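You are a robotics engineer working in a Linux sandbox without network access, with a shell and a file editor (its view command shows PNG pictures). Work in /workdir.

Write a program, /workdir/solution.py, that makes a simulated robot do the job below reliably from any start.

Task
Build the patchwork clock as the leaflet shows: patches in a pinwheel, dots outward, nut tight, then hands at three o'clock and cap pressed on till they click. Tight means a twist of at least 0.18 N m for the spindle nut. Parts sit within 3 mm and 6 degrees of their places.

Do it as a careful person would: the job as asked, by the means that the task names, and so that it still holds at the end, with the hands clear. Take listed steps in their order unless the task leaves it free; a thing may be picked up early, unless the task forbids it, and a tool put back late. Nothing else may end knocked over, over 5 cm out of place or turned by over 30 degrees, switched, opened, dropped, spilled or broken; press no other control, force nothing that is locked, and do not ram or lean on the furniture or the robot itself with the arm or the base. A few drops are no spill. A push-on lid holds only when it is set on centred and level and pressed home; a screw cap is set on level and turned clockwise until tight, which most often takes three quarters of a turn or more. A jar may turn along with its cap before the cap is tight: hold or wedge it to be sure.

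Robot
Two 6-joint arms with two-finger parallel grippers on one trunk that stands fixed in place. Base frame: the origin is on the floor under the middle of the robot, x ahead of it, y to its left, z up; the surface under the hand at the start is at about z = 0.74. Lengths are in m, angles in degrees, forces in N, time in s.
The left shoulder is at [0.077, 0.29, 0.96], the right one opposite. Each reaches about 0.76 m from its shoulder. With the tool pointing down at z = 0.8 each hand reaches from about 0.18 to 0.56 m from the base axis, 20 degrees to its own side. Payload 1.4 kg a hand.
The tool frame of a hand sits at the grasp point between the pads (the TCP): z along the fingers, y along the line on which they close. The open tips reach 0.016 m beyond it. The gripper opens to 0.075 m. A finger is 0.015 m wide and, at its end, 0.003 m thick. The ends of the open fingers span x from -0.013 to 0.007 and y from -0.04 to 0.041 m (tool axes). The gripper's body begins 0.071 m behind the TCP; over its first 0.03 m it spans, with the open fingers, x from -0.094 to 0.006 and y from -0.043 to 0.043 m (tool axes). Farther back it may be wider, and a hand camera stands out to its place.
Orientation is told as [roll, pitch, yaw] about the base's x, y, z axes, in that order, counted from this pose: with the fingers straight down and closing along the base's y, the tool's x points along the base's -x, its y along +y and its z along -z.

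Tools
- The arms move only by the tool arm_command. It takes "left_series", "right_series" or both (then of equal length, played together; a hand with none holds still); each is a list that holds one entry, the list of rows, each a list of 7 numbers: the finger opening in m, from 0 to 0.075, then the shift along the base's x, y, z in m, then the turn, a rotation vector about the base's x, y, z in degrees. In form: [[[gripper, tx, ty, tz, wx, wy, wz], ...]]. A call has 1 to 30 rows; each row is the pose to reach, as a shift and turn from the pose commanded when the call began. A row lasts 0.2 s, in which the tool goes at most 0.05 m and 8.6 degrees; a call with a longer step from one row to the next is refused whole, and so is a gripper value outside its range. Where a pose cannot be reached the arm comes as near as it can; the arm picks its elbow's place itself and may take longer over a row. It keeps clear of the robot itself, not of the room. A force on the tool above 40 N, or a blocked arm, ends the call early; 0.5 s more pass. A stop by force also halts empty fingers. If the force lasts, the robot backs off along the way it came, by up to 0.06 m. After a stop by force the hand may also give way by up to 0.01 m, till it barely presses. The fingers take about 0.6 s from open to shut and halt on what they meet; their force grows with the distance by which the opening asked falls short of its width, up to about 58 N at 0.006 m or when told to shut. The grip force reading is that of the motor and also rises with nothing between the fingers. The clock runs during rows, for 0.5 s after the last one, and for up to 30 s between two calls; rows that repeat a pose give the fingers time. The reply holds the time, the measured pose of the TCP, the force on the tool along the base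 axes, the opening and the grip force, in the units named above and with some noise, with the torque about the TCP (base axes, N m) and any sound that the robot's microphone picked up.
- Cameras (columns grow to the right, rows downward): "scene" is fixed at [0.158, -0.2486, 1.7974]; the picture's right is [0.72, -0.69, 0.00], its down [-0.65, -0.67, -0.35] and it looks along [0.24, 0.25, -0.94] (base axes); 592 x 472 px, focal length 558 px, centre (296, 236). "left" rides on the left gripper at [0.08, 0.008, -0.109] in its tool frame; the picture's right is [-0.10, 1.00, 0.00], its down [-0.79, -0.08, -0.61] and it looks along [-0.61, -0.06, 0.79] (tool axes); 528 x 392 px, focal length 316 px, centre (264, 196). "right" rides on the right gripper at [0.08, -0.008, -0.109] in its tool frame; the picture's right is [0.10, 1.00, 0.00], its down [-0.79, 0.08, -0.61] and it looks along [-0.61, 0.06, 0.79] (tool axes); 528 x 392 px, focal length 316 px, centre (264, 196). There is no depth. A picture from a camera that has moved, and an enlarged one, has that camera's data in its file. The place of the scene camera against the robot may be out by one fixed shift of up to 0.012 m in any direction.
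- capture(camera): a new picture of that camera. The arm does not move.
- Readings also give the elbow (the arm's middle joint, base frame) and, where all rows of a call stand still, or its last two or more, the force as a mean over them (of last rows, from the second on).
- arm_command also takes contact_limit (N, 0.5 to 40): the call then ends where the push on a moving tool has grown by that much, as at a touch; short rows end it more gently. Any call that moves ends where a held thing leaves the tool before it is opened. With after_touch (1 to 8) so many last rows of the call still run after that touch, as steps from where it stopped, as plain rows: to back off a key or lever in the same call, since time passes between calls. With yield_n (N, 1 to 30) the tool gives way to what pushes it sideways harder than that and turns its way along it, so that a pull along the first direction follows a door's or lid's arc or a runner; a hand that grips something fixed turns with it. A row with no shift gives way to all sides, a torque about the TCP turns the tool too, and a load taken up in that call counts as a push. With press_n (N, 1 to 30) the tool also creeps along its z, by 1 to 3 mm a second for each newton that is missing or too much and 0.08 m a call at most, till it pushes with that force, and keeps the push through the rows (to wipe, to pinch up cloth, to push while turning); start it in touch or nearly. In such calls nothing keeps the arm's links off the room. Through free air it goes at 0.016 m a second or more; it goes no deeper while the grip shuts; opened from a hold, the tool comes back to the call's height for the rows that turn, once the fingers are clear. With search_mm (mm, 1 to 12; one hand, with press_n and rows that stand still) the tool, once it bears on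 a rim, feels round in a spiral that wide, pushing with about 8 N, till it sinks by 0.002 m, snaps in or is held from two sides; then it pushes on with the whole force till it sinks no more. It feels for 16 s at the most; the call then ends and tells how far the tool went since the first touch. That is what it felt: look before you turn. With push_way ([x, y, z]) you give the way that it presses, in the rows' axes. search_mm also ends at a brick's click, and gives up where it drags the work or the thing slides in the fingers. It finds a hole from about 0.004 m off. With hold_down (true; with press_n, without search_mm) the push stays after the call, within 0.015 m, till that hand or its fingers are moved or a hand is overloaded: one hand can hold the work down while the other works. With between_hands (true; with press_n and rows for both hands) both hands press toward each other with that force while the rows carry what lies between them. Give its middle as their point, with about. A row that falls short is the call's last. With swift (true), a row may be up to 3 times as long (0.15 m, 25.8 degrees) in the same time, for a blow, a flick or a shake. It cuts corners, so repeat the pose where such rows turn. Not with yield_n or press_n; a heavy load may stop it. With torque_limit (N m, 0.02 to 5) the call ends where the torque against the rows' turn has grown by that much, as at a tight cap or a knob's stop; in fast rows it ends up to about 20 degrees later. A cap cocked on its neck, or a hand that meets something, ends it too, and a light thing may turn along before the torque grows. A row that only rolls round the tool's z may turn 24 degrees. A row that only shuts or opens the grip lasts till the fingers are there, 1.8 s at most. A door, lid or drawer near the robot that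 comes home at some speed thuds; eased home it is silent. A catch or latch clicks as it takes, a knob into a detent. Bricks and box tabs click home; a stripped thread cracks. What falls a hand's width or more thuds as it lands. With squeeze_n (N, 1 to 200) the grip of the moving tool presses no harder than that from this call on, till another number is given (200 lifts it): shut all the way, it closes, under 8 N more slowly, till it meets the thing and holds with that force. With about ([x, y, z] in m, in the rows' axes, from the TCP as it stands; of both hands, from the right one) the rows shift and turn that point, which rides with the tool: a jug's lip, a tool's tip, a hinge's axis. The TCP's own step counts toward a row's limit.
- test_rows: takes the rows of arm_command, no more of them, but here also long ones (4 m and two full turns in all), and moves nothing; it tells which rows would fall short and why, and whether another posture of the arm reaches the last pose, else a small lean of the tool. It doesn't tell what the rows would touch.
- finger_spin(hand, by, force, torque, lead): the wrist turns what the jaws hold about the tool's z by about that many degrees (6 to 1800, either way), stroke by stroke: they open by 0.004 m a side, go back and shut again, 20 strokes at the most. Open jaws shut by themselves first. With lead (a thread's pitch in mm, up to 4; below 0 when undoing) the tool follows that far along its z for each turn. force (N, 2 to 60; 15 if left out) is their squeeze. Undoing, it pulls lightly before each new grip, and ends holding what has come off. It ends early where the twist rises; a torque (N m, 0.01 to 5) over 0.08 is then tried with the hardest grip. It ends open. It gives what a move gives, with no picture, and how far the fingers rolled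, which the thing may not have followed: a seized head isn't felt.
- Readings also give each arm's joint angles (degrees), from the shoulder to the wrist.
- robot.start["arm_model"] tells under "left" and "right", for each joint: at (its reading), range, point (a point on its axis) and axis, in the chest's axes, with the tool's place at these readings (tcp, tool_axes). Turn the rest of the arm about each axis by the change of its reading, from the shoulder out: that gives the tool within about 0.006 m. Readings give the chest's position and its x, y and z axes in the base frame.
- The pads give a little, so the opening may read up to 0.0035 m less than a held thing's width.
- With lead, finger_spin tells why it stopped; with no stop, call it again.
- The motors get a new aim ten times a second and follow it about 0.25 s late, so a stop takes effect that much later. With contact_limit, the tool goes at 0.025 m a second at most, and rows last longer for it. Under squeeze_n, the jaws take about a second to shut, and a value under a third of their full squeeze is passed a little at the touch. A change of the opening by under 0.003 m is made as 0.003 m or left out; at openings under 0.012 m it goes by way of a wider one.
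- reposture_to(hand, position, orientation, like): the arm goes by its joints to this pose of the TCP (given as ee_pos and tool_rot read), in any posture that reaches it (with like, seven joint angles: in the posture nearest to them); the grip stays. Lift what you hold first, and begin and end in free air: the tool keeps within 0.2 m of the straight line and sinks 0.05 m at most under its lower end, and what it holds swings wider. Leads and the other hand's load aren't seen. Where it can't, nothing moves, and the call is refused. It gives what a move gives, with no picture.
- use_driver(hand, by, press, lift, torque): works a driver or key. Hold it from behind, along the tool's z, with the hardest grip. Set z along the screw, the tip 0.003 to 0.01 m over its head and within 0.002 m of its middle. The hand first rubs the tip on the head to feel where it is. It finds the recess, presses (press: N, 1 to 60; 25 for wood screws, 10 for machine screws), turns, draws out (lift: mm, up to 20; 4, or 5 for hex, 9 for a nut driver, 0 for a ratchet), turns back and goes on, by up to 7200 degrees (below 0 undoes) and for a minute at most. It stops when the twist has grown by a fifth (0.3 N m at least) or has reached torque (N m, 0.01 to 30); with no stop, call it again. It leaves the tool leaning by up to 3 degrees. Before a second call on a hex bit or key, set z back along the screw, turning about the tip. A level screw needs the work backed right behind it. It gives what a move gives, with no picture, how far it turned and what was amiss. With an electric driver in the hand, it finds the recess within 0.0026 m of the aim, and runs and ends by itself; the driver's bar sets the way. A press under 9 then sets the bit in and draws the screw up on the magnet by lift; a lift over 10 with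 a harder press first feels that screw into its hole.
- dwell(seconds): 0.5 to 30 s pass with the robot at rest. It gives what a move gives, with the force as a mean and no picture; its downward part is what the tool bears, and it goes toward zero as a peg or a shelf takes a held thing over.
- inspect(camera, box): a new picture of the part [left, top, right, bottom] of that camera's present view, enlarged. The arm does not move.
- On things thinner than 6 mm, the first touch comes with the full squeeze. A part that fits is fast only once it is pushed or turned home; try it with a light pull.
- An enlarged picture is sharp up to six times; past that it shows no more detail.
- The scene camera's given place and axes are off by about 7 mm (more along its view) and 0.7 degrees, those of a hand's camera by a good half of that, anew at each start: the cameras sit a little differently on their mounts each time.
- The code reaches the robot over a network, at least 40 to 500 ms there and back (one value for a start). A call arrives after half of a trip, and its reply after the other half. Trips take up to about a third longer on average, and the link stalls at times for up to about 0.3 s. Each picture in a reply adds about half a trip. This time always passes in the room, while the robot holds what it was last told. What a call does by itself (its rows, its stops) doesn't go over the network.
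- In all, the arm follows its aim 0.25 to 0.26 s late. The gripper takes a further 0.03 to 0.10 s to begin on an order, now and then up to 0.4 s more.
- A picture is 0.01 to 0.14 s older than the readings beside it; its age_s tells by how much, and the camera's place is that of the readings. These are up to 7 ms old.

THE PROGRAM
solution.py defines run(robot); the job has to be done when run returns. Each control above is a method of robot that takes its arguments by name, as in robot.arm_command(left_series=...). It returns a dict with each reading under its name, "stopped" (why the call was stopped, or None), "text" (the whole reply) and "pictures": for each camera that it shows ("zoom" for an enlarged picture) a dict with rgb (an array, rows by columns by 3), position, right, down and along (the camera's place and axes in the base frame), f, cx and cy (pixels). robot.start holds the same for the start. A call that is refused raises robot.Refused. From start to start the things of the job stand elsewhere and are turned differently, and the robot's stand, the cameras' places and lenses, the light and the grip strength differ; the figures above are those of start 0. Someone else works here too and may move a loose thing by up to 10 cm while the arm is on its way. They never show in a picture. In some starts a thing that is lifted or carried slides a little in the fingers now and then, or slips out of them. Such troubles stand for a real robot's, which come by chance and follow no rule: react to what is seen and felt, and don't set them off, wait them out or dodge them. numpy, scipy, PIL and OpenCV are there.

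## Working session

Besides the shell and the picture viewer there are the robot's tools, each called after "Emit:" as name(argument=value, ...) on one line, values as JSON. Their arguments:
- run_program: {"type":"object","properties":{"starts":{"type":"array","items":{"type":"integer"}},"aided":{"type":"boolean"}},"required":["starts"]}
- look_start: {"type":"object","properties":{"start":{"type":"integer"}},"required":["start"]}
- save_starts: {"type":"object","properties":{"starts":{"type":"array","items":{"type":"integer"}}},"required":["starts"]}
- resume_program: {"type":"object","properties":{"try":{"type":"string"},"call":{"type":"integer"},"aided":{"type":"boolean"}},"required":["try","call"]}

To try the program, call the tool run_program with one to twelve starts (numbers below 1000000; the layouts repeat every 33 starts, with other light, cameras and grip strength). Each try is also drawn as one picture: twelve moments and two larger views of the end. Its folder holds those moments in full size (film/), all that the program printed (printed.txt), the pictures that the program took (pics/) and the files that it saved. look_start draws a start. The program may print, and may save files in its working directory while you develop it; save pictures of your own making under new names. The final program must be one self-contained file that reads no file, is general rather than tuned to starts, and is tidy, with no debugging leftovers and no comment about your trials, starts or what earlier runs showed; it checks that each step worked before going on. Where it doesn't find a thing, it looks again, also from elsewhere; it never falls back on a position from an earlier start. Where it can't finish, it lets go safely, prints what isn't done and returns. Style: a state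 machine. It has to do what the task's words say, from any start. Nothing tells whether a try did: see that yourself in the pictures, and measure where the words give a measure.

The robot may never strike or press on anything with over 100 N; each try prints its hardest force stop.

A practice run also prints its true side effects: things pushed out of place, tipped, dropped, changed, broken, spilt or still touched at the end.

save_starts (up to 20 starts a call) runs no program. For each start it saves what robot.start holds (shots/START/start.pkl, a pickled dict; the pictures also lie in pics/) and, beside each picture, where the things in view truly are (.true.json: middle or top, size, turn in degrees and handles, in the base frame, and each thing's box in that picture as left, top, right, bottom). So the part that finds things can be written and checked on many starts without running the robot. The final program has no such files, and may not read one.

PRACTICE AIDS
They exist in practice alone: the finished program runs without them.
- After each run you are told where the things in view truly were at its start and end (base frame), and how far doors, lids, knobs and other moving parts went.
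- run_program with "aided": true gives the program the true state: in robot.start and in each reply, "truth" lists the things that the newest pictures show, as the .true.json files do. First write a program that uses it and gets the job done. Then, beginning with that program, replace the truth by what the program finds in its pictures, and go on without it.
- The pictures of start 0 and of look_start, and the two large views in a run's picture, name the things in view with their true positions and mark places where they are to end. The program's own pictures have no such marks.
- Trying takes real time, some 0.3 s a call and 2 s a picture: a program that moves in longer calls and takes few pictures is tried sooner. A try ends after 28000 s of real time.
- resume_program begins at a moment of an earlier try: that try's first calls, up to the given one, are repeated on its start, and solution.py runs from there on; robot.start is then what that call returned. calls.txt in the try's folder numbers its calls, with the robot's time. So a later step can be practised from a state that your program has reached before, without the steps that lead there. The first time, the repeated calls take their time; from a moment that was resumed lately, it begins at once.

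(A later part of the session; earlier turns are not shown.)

Emit:
run_program(starts=[309,310,311,312,313,314,315,316,317,318,319,320])

```text
start 309: the program ran to its end; ended at 1905 s after 1194 calls; force stops 0; side effects: none; picture: runs/062_start309/film.png
truly, at the start (base frame, m): clock board middle [0.45, 0.05, 0.782], turned -91.0 degrees; clock patch middle [0.413, 0.246, 0.758], turned -19.0 degrees; clock patch middle [0.282, 0.303, 0.752], turned -89.0 degrees; clock patch middle [0.548, 0.205, 0.758], turned 117.0 degrees; clock patch middle [0.518, 0.325, 0.758], turned 93.0 degrees; hour strip middle [0.532, -0.146, 0.753], turned 38.0 degrees; hour strip middle [0.584, -0.266, 0.753], turned -178.0 degrees; hour strip middle [0.55, -0.208, 0.753], turned -90.0 degrees; hour strip middle [0.526, -0.267, 0.753], turned 131.0 degrees; centre square middle [0.437, -0.078, 0.755], turned -98.0 degrees; spindle nut middle [0.473, -0.161, 0.75], turned 15.0 degrees; hour hand middle [0.385, -0.114, 0.757], turned -90.0 degrees; minute hand middle [0.34, -0.239, 0.745], turned 148.0 degrees; spindle cap middle [0.454, -0.231, 0.752], turned -70.0 degrees; patch board middle [0.456, 0.262, 0.743], turned -95.0 degrees; clock parts board middle [0.48, -0.18, 0.746], turned -90.0 degrees
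truly, at the end (base frame, m): clock board middle [0.449, 0.048, 0.782], turned -92.0 degrees; clock patch middle [0.478, 0.088, 0.776], turned -92.0 degrees; clock patch middle [0.476, 0.007, 0.776], turned 178.0 degrees; clock patch middle [0.395, 0.009, 0.776], turned 88.0 degrees; clock patch middle [0.397, 0.09, 0.776], turned -2.0 degrees; hour strip middle [0.396, 0.05, 0.771], turned 88.0 degrees; hour strip middle [0.438, 0.089, 0.771], turned -2.0 degrees; hour strip middle [0.477, 0.047, 0.771], turned -92.0 degrees; hour strip middle [0.436, 0.009, 0.775], turned 178.0 degrees; centre square middle [0.436, 0.049, 0.779], turned -93.0 degrees; spindle nut middle [0.437, 0.048, 0.792], turned 88.0 degrees; hour hand middle [0.436, 0.03, 0.803], turned -92.0 degrees; minute hand middle [0.467, 0.047, 0.813], turned -92.0 degrees; spindle cap middle [0.437, 0.048, 0.825], turned -81.0 degrees; patch board middle [0.456, 0.262, 0.743], turned -95.0 degrees; clock parts board middle [0.48, -0.18, 0.746], turned -90.0 degrees
Not done: strip 2.

start 310: the program ran to its end; ended at 1684 s after 1176 calls; force stops 0; side effects: none; picture: runs/062_start310/film.png
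truly, at the start (base frame, m): clock board middle [0.441, 0.057, 0.782], turned -88.0 degrees; clock patch middle [0.416, 0.195, 0.758], turned 171.0 degrees; clock patch middle [0.384, 0.371, 0.757], turned 23.0 degrees; clock patch middle [0.538, 0.247, 0.758], turned 175.0 degrees; clock patch middle [0.577, 0.358, 0.755], turned 94.0 degrees; hour strip middle [0.548, -0.102, 0.753], turned -86.0 degrees; hour strip middle [0.545, -0.165, 0.753], turned -61.0 degrees; hour strip middle [0.556, -0.214, 0.753], turned -86.0 degrees; hour strip middle [0.56, -0.27, 0.753], turned -86.0 degrees; centre square middle [0.47, -0.093, 0.755], turned 126.0 degrees; spindle nut middle [0.48, -0.182, 0.75], turned 46.0 degrees; hour hand middle [0.358, -0.111, 0.75], turned -121.0 degrees; minute hand middle [0.401, -0.231, 0.758], turned 103.0 degrees; spindle cap middle [0.492, -0.28, 0.752], turned -119.0 degrees; patch board middle [0.465, 0.265, 0.743], turned -90.0 degrees; clock parts board middle [0.484, -0.191, 0.746], turned -86.0 degrees
truly, at the end (base frame, m): clock board middle [0.441, 0.054, 0.782], turned -88.0 degrees; clock patch middle [0.468, 0.096, 0.776], turned -88.0 degrees; clock patch middle [0.472, 0.014, 0.776], turned -178.0 degrees; clock patch middle [0.39, 0.011, 0.776], turned 92.0 degrees; clock patch middle [0.387, 0.092, 0.776], turned 2.0 degrees; hour strip middle [0.47, 0.055, 0.771], turned -88.0 degrees; hour strip middle [0.389, 0.052, 0.771], turned 92.0 degrees; hour strip middle [0.427, 0.094, 0.771], turned 2.0 degrees; hour strip middle [0.431, 0.013, 0.771], turned -178.0 degrees; centre square middle [0.429, 0.054, 0.779], turned 92.0 degrees; spindle nut middle [0.429, 0.053, 0.792], turned 77.0 degrees; hour hand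 middle [0.43, 0.035, 0.803], turned -87.0 degrees; minute hand middle [0.459, 0.054, 0.813], turned -88.0 degrees; spindle cap middle [0.429, 0.053, 0.825], turned -72.0 degrees; patch board middle [0.465, 0.265, 0.743], turned -90.0 degrees; clock parts board middle [0.484, -0.191, 0.746], turned -86.0 degrees
The clock is built.

start 311: the program ran to its end; ended at 2555 s after 1980 calls; force stops 0; side effects: none; picture: runs/062_start311/film.png
truly, at the start (base frame, m): clock board middle [0.476, 0.039, 0.782], turned -91.0 degrees; clock patch middle [0.404, 0.189, 0.758], turned 71.0 degrees; clock patch middle [0.369, 0.327, 0.758], turned 102.0 degrees; clock patch middle [0.503, 0.184, 0.758], turned -145.0 degrees; clock patch middle [0.545, 0.352, 0.758], turned 51.0 degrees; hour strip middle [0.559, -0.117, 0.753], turned -92.0 degrees; hour strip middle [0.558, -0.173, 0.753], turned -92.0 degrees; hour strip middle [0.556, -0.229, 0.753], turned -92.0 degrees; hour strip middle [0.554, -0.285, 0.753], turned -92.0 degrees; centre square middle [0.505, -0.113, 0.755], turned -75.0 degrees; spindle nut middle [0.467, -0.198, 0.75], turned 178.0 degrees; hour hand middle [0.431, -0.132, 0.75], turned -91.0 degrees; minute hand middle [0.289, -0.222, 0.744], turned 80.0 degrees; spindle cap middle [0.451, -0.279, 0.752], turned -38.0 degrees; patch board middle [0.465, 0.265, 0.743], turned -90.0 degrees; clock parts board middle [0.487, -0.199, 0.746], turned -92.0 degrees
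truly, at the end (base frame, m): clock board middle [0.539, 0.018, 0.782], turned -88.0 degrees; clock patch middle [0.566, 0.059, 0.776], turned -88.0 degrees; clock patch middle [0.569, -0.022, 0.776], turned -178.0 degrees; clock patch middle [0.488, -0.025, 0.776], turned 92.0 degrees; clock patch middle [0.485, 0.057, 0.776], turned 2.0 degrees; hour strip middle [0.487, 0.016, 0.771], turned 92.0 degrees; hour strip middle [0.568, 0.019, 0.771], turned -88.0 degrees; hour strip middle [0.529, -0.023, 0.771], turned -178.0 degrees; hour strip middle [0.526, 0.058, 0.771], turned 2.0 degrees; centre square middle [0.527, 0.018, 0.779], turned -88.0 degrees; spindle nut middle [0.527, 0.017, 0.792], turned -115.0 degrees; hour hand middle [0.528, -0.001, 0.803], turned -88.0 degrees; minute hand middle [0.557, 0.018, 0.813], turned -88.0 degrees; spindle cap middle [0.527, 0.017, 0.825], turned -74.0 degrees; patch board middle [0.465, 0.265, 0.743], turned -90.0 degrees; clock parts board middle [0.487, -0.199, 0.746], turned -92.0 degrees
While in state 'calibrate': the views of the clock do not agree
While in state 'pick': the left arm does not get to where it should
The centre square is nowhere to be seen.
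The clock is built.

start 312: the program ran to its end; ended at 1410 s after 1127 calls; force stops 0; side effects: none; picture: runs/062_start312/film.png
truly, at the start (base frame, m): clock board middle [0.493, 0.007, 0.782], turned -85.0 degrees; clock patch middle [0.444, 0.158, 0.758], turned -52.0 degrees; clock patch middle [0.455, 0.303, 0.758], turned 113.0 degrees; clock patch middle [0.636, 0.162, 0.752], turned -169.0 degrees; clock patch middle [0.538, 0.224, 0.758], turned -86.0 degrees; hour strip middle [0.475, -0.146, 0.753], turned 163.0 degrees; hour strip middle [0.637, -0.127, 0.753], turned -103.0 degrees; hour strip middle [0.595, -0.253, 0.753], turned -93.0 degrees; hour strip middle [0.565, -0.326, 0.753], turned -13.0 degrees; centre square middle [0.525, -0.121, 0.755], turned 55.0 degrees; spindle nut middle [0.504, -0.254, 0.75], turned -116.0 degrees; hour hand middle [0.435, -0.149, 0.757], turned -93.0 degrees; minute hand middle [0.429, -0.266, 0.757], turned 177.0 degrees; spindle cap middle [0.508, -0.32, 0.752], turned -11.0 degrees; patch board middle [0.515, 0.215, 0.743], turned -90.0 degrees; clock parts board middle [0.526, -0.221, 0.746], turned -93.0 degrees
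truly, at the end (base frame, m): clock board middle [0.491, 0.008, 0.782], turned -85.0 degrees; clock patch middle [0.516, 0.051, 0.776], turned -85.0 degrees; clock patch middle [0.522, -0.03, 0.776], turned -175.0 degrees; clock patch middle [0.441, -0.036, 0.776], turned 95.0 degrees; clock patch middle [0.435, 0.044, 0.776], turned 5.0 degrees; hour strip middle [0.438, 0.004, 0.771], turned 95.0 degrees; hour strip middle [0.519, 0.011, 0.771], turned -85.0 degrees; hour strip middle [0.475, 0.048, 0.771], turned 5.0 degrees; hour strip middle [0.482, -0.033, 0.771], turned -175.0 degrees; centre square middle [0.479, 0.007, 0.779], turned 4.0 degrees; spindle nut middle [0.479, 0.007, 0.792], turned -80.0 degrees; hour hand middle [0.48, -0.011, 0.803], turned -86.0 degrees; minute hand middle [0.508, 0.01, 0.813], turned -85.0 degrees; spindle cap middle [0.479, 0.007, 0.825], turned 36.0 degrees; patch board middle [0.515, 0.215, 0.743], turned -90.0 degrees; clock parts board middle [0.526, -0.221, 0.746], turned -93.0 degrees
The clock is built.

start 313: the program ran to its end; ended at 2123 s after 1223 calls; force stops 0; side effects: none; picture: runs/062_start313/film.png
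truly, at the start (base frame, m): clock board middle [0.504, -0.006, 0.782], turned -90.0 degrees; clock patch middle [0.412, 0.141, 0.758], turned 118.0 degrees; clock patch middle [0.428, 0.235, 0.758], turned 103.0 degrees; clock patch middle [0.57, 0.14, 0.758], turned 161.0 degrees; clock patch middle [0.57, 0.288, 0.758], turned 138.0 degrees; hour strip middle [0.6, -0.146, 0.753], turned -90.0 degrees; hour strip middle [0.472, -0.299, 0.753], turned 1.0 degrees; hour strip middle [0.633, -0.264, 0.753], turned 64.0 degrees; hour strip middle [0.623, -0.205, 0.753], turned -86.0 degrees; centre square middle [0.516, -0.21, 0.755], turned 2.0 degrees; spindle nut middle [0.512, -0.266, 0.75], turned -177.0 degrees; hour hand middle [0.443, -0.16, 0.759], turned -159.0 degrees; minute hand middle [0.4, -0.274, 0.752], turned 113.0 degrees; spindle cap middle [0.551, -0.323, 0.752], turned 116.0 degrees; clock parts board middle [0.53, -0.23, 0.746], turned -90.0 degrees; patch board middle [0.498, 0.222, 0.743], turned -88.0 degrees
truly, at the end (base frame, m): clock board middle [0.503, -0.005, 0.782], turned -88.0 degrees; clock patch middle [0.53, 0.036, 0.776], turned -88.0 degrees; clock patch middle [0.533, -0.045, 0.776], turned -178.0 degrees; clock patch middle [0.451, -0.047, 0.776], turned 92.0 degrees; clock patch middle [0.449, 0.034, 0.776], turned 1.0 degrees; hour strip middle [0.49, 0.035, 0.771], turned 2.0 degrees; hour strip middle [0.492, -0.046, 0.771], turned -179.0 degrees; hour strip middle [0.451, -0.007, 0.771], turned 91.0 degrees; hour strip middle [0.531, -0.004, 0.771], turned -89.0 degrees; centre square middle [0.49, -0.006, 0.779], turned 1.0 degrees; spindle nut middle [0.491, -0.005, 0.792], turned -102.0 degrees; hour hand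 middle [0.491, -0.024, 0.803], turned -88.0 degrees; minute hand middle [0.521, -0.005, 0.813], turned -88.0 degrees; spindle cap middle [0.491, -0.005, 0.825], turned 172.0 degrees; patch board middle [0.498, 0.222, 0.743], turned -88.0 degrees; clock parts board middle [0.53, -0.23, 0.746], turned -90.0 degrees
While in state 'bring': the clock has moved, or the strip 1 has slid in the fingers
The clock is built.

start 314: the program ran to its end; ended at 1744 s after 1281 calls; force stops 0; side effects: none; picture: runs/062_start314/film.png
truly, at the start (base frame, m): clock board middle [0.469, 0.095, 0.782], turned -90.0 degrees; clock patch middle [0.361, 0.292, 0.757], turned -134.0 degrees; clock patch middle [0.378, 0.42, 0.757], turned 13.0 degrees; clock patch middle [0.51, 0.287, 0.758], turned -153.0 degrees; clock patch middle [0.548, 0.373, 0.758], turned 173.0 degrees; hour strip middle [0.549, -0.037, 0.753], turned -86.0 degrees; hour strip middle [0.581, -0.074, 0.753], turned -93.0 degrees; hour strip middle [0.444, -0.034, 0.753], turned 159.0 degrees; hour strip middle [0.529, -0.208, 0.753], turned 162.0 degrees; centre square middle [0.434, -0.223, 0.755], turned 89.0 degrees; spindle nut middle [0.475, -0.132, 0.75], turned -78.0 degrees; hour hand middle [0.374, -0.055, 0.757], turned 115.0 degrees; minute hand middle [0.234, -0.134, 0.744], turned -28.0 degrees; spindle cap middle [0.48, -0.224, 0.752], turned 38.0 degrees; patch board middle [0.465, 0.315, 0.743], turned -90.0 degrees; clock parts board middle [0.484, -0.125, 0.746], turned -86.0 degrees
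truly, at the end (base frame, m): clock board middle [0.467, 0.094, 0.782], turned -89.0 degrees; clock patch middle [0.494, 0.135, 0.776], turned -89.0 degrees; clock patch middle [0.496, 0.054, 0.776], turned -179.0 degrees; clock patch middle [0.415, 0.053, 0.776], turned 91.0 degrees; clock patch middle [0.413, 0.134, 0.776], turned 1.0 degrees; hour strip middle [0.495, 0.094, 0.771], turned -89.0 degrees; hour strip middle [0.454, 0.134, 0.771], turned 1.0 degrees; hour strip middle [0.455, 0.054, 0.771], turned -179.0 degrees; hour strip middle [0.414, 0.093, 0.771], turned 91.0 degrees; centre square middle [0.454, 0.094, 0.779], turned 90.0 degrees; spindle nut middle [0.455, 0.094, 0.792], turned -52.0 degrees; hour hand middle [0.455, 0.076, 0.803], turned -89.0 degrees; minute hand middle [0.485, 0.094, 0.813], turned -89.0 degrees; spindle cap middle [0.455, 0.094, 0.825], turned 108.0 degrees; patch board middle [0.465, 0.315, 0.743], turned -90.0 degrees; clock parts board middle [0.484, -0.125, 0.746], turned -86.0 degrees
The clock is built.

start 315: the program ran to its end; ended at 1577 s after 1214 calls; force stops 0; side effects: none; picture: runs/062_start315/film.png
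truly, at the start (base frame, m): clock board middle [0.457, 0.107, 0.782], turned 89.0 degrees; clock patch middle [0.415, 0.257, 0.758], turned -10.0 degrees; clock patch middle [0.393, 0.36, 0.758], turned -87.0 degrees; clock patch middle [0.527, 0.284, 0.758], turned -104.0 degrees; clock patch middle [0.608, 0.397, 0.752], turned 126.0 degrees; hour strip middle [0.527, -0.037, 0.753], turned -163.0 degrees; hour strip middle [0.551, -0.102, 0.753], turned -91.0 degrees; hour strip middle [0.55, -0.158, 0.753], turned -91.0 degrees; hour strip middle [0.505, -0.23, 0.753], turned 10.0 degrees; centre square middle [0.426, -0.234, 0.755], turned 64.0 degrees; spindle nut middle [0.479, -0.146, 0.75], turned 82.0 degrees; hour hand middle [0.393, -0.023, 0.76], turned 175.0 degrees; minute hand middle [0.321, -0.168, 0.744], turned 12.0 degrees; spindle cap middle [0.459, -0.198, 0.752], turned 179.0 degrees; patch board middle [0.445, 0.313, 0.743], turned -87.0 degrees
truly, at the end (base frame, m): clock board middle [0.457, 0.107, 0.782], turned 89.0 degrees; clock patch middle [0.427, 0.067, 0.776], turned 89.0 degrees; clock patch middle [0.429, 0.149, 0.776], turned -1.0 degrees; clock patch middle [0.51, 0.147, 0.776], turned -91.0 degrees; clock patch middle [0.509, 0.065, 0.776], turned 179.0 degrees; hour strip middle [0.509, 0.106, 0.771], turned -91.0 degrees; hour strip middle [0.468, 0.067, 0.771], turned 179.0 degrees; hour strip middle [0.469, 0.148, 0.771], turned -1.0 degrees; hour strip middle [0.428, 0.108, 0.771], turned 89.0 degrees; centre square middle [0.468, 0.108, 0.779], turned 88.0 degrees; spindle nut middle [0.469, 0.107, 0.792], turned -155.0 degrees; hour hand middle [0.469, 0.125, 0.803], turned 89.0 degrees; minute hand middle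 [0.439, 0.108, 0.813], turned 89.0 degrees; spindle cap middle [0.469, 0.107, 0.825], turned -28.0 degrees; patch board middle [0.445, 0.313, 0.743], turned -87.0 degrees; clock parts board middle [0.48, -0.128, 0.746], turned -91.0 degrees
The clock is built.

start 316: the program ran to its end; ended at 1666 s after 1199 calls; force stops 0; side effects: none; picture: runs/062_start316/film.png
truly, at the start (base frame, m): clock board middle [0.46, -0.01, 0.782], turned -91.0 degrees; clock patch middle [0.433, 0.128, 0.758], turned 99.0 degrees; clock patch middle [0.356, 0.259, 0.756], turned -102.0 degrees; clock patch middle [0.598, 0.207, 0.752], turned 132.0 degrees; clock patch middle [0.515, 0.265, 0.758], turned 0.0 degrees; hour strip middle [0.585, -0.154, 0.753], turned 110.0 degrees; hour strip middle [0.55, -0.202, 0.753], turned -90.0 degrees; hour strip middle [0.56, -0.26, 0.753], turned -87.0 degrees; hour strip middle [0.421, -0.334, 0.753], turned 166.0 degrees; centre square middle [0.49, -0.337, 0.755], turned -90.0 degrees; spindle nut middle [0.492, -0.263, 0.75], turned -29.0 degrees; hour hand middle [0.437, -0.188, 0.75], turned -41.0 degrees; minute hand middle [0.365, -0.278, 0.755], turned -86.0 degrees; spindle cap middle [0.46, -0.3, 0.752], turned 180.0 degrees; clock parts board middle [0.48, -0.23, 0.746], turned -90.0 degrees; patch board middle [0.465, 0.215, 0.743], turned -90.0 degrees
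truly, at the end (base frame, m): clock board middle [0.458, -0.012, 0.782], turned -91.0 degrees; clock patch middle [0.488, 0.029, 0.776], turned -91.0 degrees; clock patch middle [0.486, -0.053, 0.776], turned 179.0 degrees; clock patch middle [0.405, -0.052, 0.776], turned 89.0 degrees; clock patch middle [0.406, 0.03, 0.776], turned -1.0 degrees; hour strip middle [0.406, -0.011, 0.771], turned 89.0 degrees; hour strip middle [0.447, 0.029, 0.771], turned -1.0 degrees; hour strip middle [0.487, -0.012, 0.771], turned -91.0 degrees; hour strip middle [0.446, -0.052, 0.771], turned 179.0 degrees; centre square middle [0.446, -0.012, 0.779], turned -94.0 degrees; spindle nut middle [0.446, -0.012, 0.792], turned -165.0 degrees; hour hand middle [0.446, -0.03, 0.803], turned -91.0 degrees; minute hand middle [0.476, -0.012, 0.813], turned -91.0 degrees; spindle cap middle [0.446, -0.012, 0.825], turned 43.0 degrees; clock parts board middle [0.48, -0.23, 0.746], turned -90.0 degrees; patch board middle [0.465, 0.215, 0.743], turned -90.0 degrees
While in state 'pick': a straight move is out of reach
While in state 'bring': the clock has moved, or the yellow patch has slid in the fingers
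The clock is built.

start 317: the program ran to its end; ended at 1962 s after 1253 calls; force stops 0; side effects: none; picture: runs/062_start317/film.png
truly, at the start (base frame, m): clock board middle [0.457, -0.05, 0.782], turned -90.0 degrees; clock patch middle [0.371, 0.081, 0.758], turned -103.0 degrees; clock patch middle [0.369, 0.254, 0.758], turned 19.0 degrees; clock patch middle [0.582, 0.111, 0.752], turned -7.0 degrees; clock patch middle [0.558, 0.25, 0.758], turned 126.0 degrees; hour strip middle [0.556, -0.178, 0.753], turned 138.0 degrees; hour strip middle [0.501, -0.283, 0.753], turned 177.0 degrees; hour strip middle [0.565, -0.296, 0.753], turned 80.0 degrees; hour strip middle [0.554, -0.379, 0.753], turned 108.0 degrees; centre square middle [0.424, -0.383, 0.755], turned 153.0 degrees; spindle nut middle [0.45, -0.218, 0.75], turned -161.0 degrees; hour hand middle [0.393, -0.205, 0.757], turned -94.0 degrees; minute hand middle [0.325, -0.325, 0.744], turned 140.0 degrees; spindle cap middle [0.491, -0.356, 0.752], turned 52.0 degrees; clock parts board middle [0.483, -0.277, 0.746], turned -94.0 degrees; patch board middle [0.465, 0.165, 0.743], turned -90.0 degrees
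truly, at the end (base frame, m): clock board middle [0.457, -0.05, 0.782], turned -90.0 degrees; clock patch middle [0.485, -0.01, 0.776], turned -90.0 degrees; clock patch middle [0.485, -0.091, 0.776], turned 180.0 degrees; clock patch middle [0.404, -0.091, 0.776], turned 90.0 degrees; clock patch middle [0.404, -0.01, 0.776], turned 0.0 degrees; hour strip middle [0.404, -0.05, 0.771], turned 90.0 degrees; hour strip middle [0.445, -0.009, 0.771], turned 0.0 degrees; hour strip middle [0.445, -0.091, 0.771], turned -180.0 degrees; hour strip middle [0.485, -0.05, 0.771], turned -90.0 degrees; centre square middle [0.445, -0.05, 0.779], turned 179.0 degrees; spindle nut middle [0.445, -0.05, 0.792], turned 43.0 degrees; hour hand middle [0.445, -0.069, 0.803], turned -90.0 degrees; minute hand middle [0.475, -0.05, 0.813], turned -90.0 degrees; spindle cap middle [0.445, -0.05, 0.825], turned 102.0 degrees; clock parts board middle [0.483, -0.277, 0.746], turned -94.0 degrees; patch board middle [0.465, 0.165, 0.743], turned -90.0 degrees
While in state 'bring': the right arm was stopped: stopped in row 7 (right hand): the held thing left the tool; the commanded pose is now the measured one
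The clock is built.

start 318: the program ran to its end; ended at 1416 s after 1172 calls; force stops 0; side effects: none; picture: runs/062_start318/film.png
truly, at the start (base frame, m): clock board middle [0.444, 0.05, 0.782], turned -88.0 degrees; clock patch middle [0.387, 0.227, 0.758], turned -75.0 degrees; clock patch middle [0.385, 0.321, 0.758], turned -62.0 degrees; clock patch middle [0.557, 0.195, 0.758], turned -171.0 degrees; clock patch middle [0.499, 0.36, 0.758], turned -53.0 degrees; hour strip middle [0.477, -0.081, 0.753], turned -165.0 degrees; hour strip middle [0.55, -0.152, 0.753], turned -90.0 degrees; hour strip middle [0.589, -0.072, 0.753], turned -158.0 degrees; hour strip middle [0.483, -0.286, 0.753], turned -81.0 degrees; centre square middle [0.423, -0.084, 0.755], turned 16.0 degrees; spindle nut middle [0.46, -0.18, 0.75], turned 180.0 degrees; hour hand middle [0.352, -0.094, 0.744], turned 79.0 degrees; minute hand middle [0.349, -0.216, 0.752], turned 89.0 degrees; spindle cap middle [0.436, -0.218, 0.752], turned -50.0 degrees; clock parts board middle [0.48, -0.18, 0.746], turned -90.0 degrees; patch board middle [0.465, 0.265, 0.743], turned -90.0 degrees
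truly, at the end (base frame, m): clock board middle [0.444, 0.049, 0.782], turned -89.0 degrees; clock patch middle [0.471, 0.09, 0.776], turned -89.0 degrees; clock patch middle [0.473, 0.009, 0.776], turned -179.0 degrees; clock patch middle [0.392, 0.007, 0.776], turned 91.0 degrees; clock patch middle [0.39, 0.088, 0.776], turned 1.0 degrees; hour strip middle [0.391, 0.048, 0.771], turned 91.0 degrees; hour strip middle [0.472, 0.049, 0.771], turned -89.0 degrees; hour strip middle [0.432, 0.008, 0.771], turned -179.0 degrees; hour strip middle [0.431, 0.089, 0.771], turned 1.0 degrees; centre square middle [0.431, 0.049, 0.779], turned 91.0 degrees; spindle nut middle [0.432, 0.049, 0.792], turned -80.0 degrees; hour hand middle [0.432, 0.03, 0.803], turned -89.0 degrees; minute hand middle [0.462, 0.049, 0.813], turned -89.0 degrees; spindle cap middle [0.432, 0.049, 0.825], turned -82.0 degrees; patch board middle [0.465, 0.265, 0.743], turned -90.0 degrees; clock parts board middle [0.48, -0.18, 0.746], turned -90.0 degrees
While in state 'align': a straight move is out of reach
The clock is built.

start 319: the program ran to its end; ended at 1683 s after 1177 calls; force stops 0; side effects: none; picture: runs/062_start319/film.png
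truly, at the start (base frame, m): clock board middle [0.475, 0.041, 0.782], turned -92.0 degrees; clock patch middle [0.376, 0.192, 0.758], turned 150.0 degrees; clock patch middle [0.382, 0.32, 0.758], turned -98.0 degrees; clock patch middle [0.501, 0.189, 0.758], turned 23.0 degrees; clock patch middle [0.546, 0.361, 0.758], turned 96.0 degrees; hour strip middle [0.423, -0.117, 0.753], turned 2.0 degrees; hour strip middle [0.55, -0.152, 0.753], turned -90.0 degrees; hour strip middle [0.55, -0.208, 0.753], turned -90.0 degrees; hour strip middle [0.536, -0.279, 0.753], turned -2.0 degrees; centre square middle [0.51, -0.082, 0.755], turned 176.0 degrees; spindle nut middle [0.476, -0.133, 0.75], turned -1.0 degrees; hour hand middle [0.385, -0.114, 0.757], turned -90.0 degrees; minute hand middle [0.336, -0.201, 0.744], turned 37.0 degrees; spindle cap middle [0.47, -0.28, 0.752], turned 147.0 degrees; patch board middle [0.465, 0.265, 0.743], turned -90.0 degrees; clock parts board middle [0.48, -0.18, 0.746], turned -90.0 degrees
truly, at the end (base frame, m): clock board middle [0.476, 0.04, 0.782], turned -92.0 degrees; clock patch middle [0.505, 0.08, 0.776], turned -92.0 degrees; clock patch middle [0.503, -0.001, 0.776], turned 178.0 degrees; clock patch middle [0.422, 0.001, 0.776], turned 88.0 degrees; clock patch middle [0.424, 0.082, 0.776], turned -2.0 degrees; hour strip middle [0.463, 0.0, 0.771], turned 178.0 degrees; hour strip middle [0.423, 0.042, 0.771], turned 88.0 degrees; hour strip middle [0.465, 0.081, 0.771], turned -2.0 degrees; hour strip middle [0.504, 0.039, 0.771], turned -92.0 degrees; centre square middle [0.464, 0.041, 0.779], turned 178.0 degrees; spindle nut middle [0.464, 0.04, 0.792], turned 3.0 degrees; hour hand middle [0.464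, 0.022, 0.803], turned -91.0 degrees; minute hand middle [0.494, 0.04, 0.813], turned -91.0 degrees; spindle cap middle [0.464, 0.04, 0.825], turned -173.0 degrees; patch board middle [0.465, 0.265, 0.743], turned -90.0 degrees; clock parts board middle [0.48, -0.18, 0.746], turned -90.0 degrees
The clock is built.

start 320: the program ran to its end; ended at 1835 s after 1210 calls; force stops 0; side effects: none; picture: runs/062_start320/film.png
truly, at the start (base frame, m): clock board middle [0.389, 0.048, 0.782], turned -95.0 degrees; clock patch middle [0.397, 0.199, 0.758], turned -129.0 degrees; clock patch middle [0.334, 0.293, 0.752], turned 127.0 degrees; clock patch middle [0.498, 0.216, 0.758], turned -19.0 degrees; clock patch middle [0.529, 0.347, 0.758], turned 136.0 degrees; hour strip middle [0.578, -0.108, 0.753], turned -24.0 degrees; hour strip middle [0.504, -0.142, 0.753], turned -82.0 degrees; hour strip middle [0.528, -0.195, 0.753], turned -69.0 degrees; hour strip middle [0.576, -0.261, 0.753], turned -20.0 degrees; centre square middle [0.444, -0.09, 0.755], turned -41.0 degrees; spindle nut middle [0.442, -0.183, 0.75], turned 5.0 degrees; hour hand middle [0.385, -0.114, 0.757], turned -90.0 degrees; minute hand middle [0.355, -0.226, 0.745], turned -106.0 degrees; spindle cap middle [0.436, -0.282, 0.752], turned 114.0 degrees; clock parts board middle [0.48, -0.18, 0.746], turned -90.0 degrees; patch board middle [0.469, 0.265, 0.743], turned -88.0 degrees
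truly, at the end (base frame, m): clock board middle [0.388, 0.048, 0.782], turned -93.0 degrees; clock patch middle [0.419, 0.088, 0.776], turned -93.0 degrees; clock patch middle [0.414, 0.006, 0.776], turned 177.0 degrees; clock patch middle [0.333, 0.01, 0.776], turned 87.0 degrees; clock patch middle [0.338, 0.091, 0.776], turned -3.0 degrees; hour strip middle [0.378, 0.089, 0.771], turned -3.0 degrees; hour strip middle [0.416, 0.047, 0.771], turned -93.0 degrees; hour strip middle [0.336, 0.051, 0.771], turned 87.0 degrees; hour strip middle [0.374, 0.008, 0.771], turned 177.0 degrees; centre square middle [0.377, 0.048, 0.779], turned -94.0 degrees; spindle nut middle [0.376, 0.049, 0.792], turned 32.0 degrees; hour hand middle [0.375, 0.03, 0.803], turned -93.0 degrees; minute hand middle [0.406, 0.047, 0.813], turned -93.0 degrees; spindle cap middle [0.376, 0.049, 0.825], turned -30.0 degrees; patch board middle [0.469, 0.265, 0.743], turned -88.0 degrees; clock parts board middle [0.48, -0.18, 0.746], turned -90.0 degrees
The clock is built.
```

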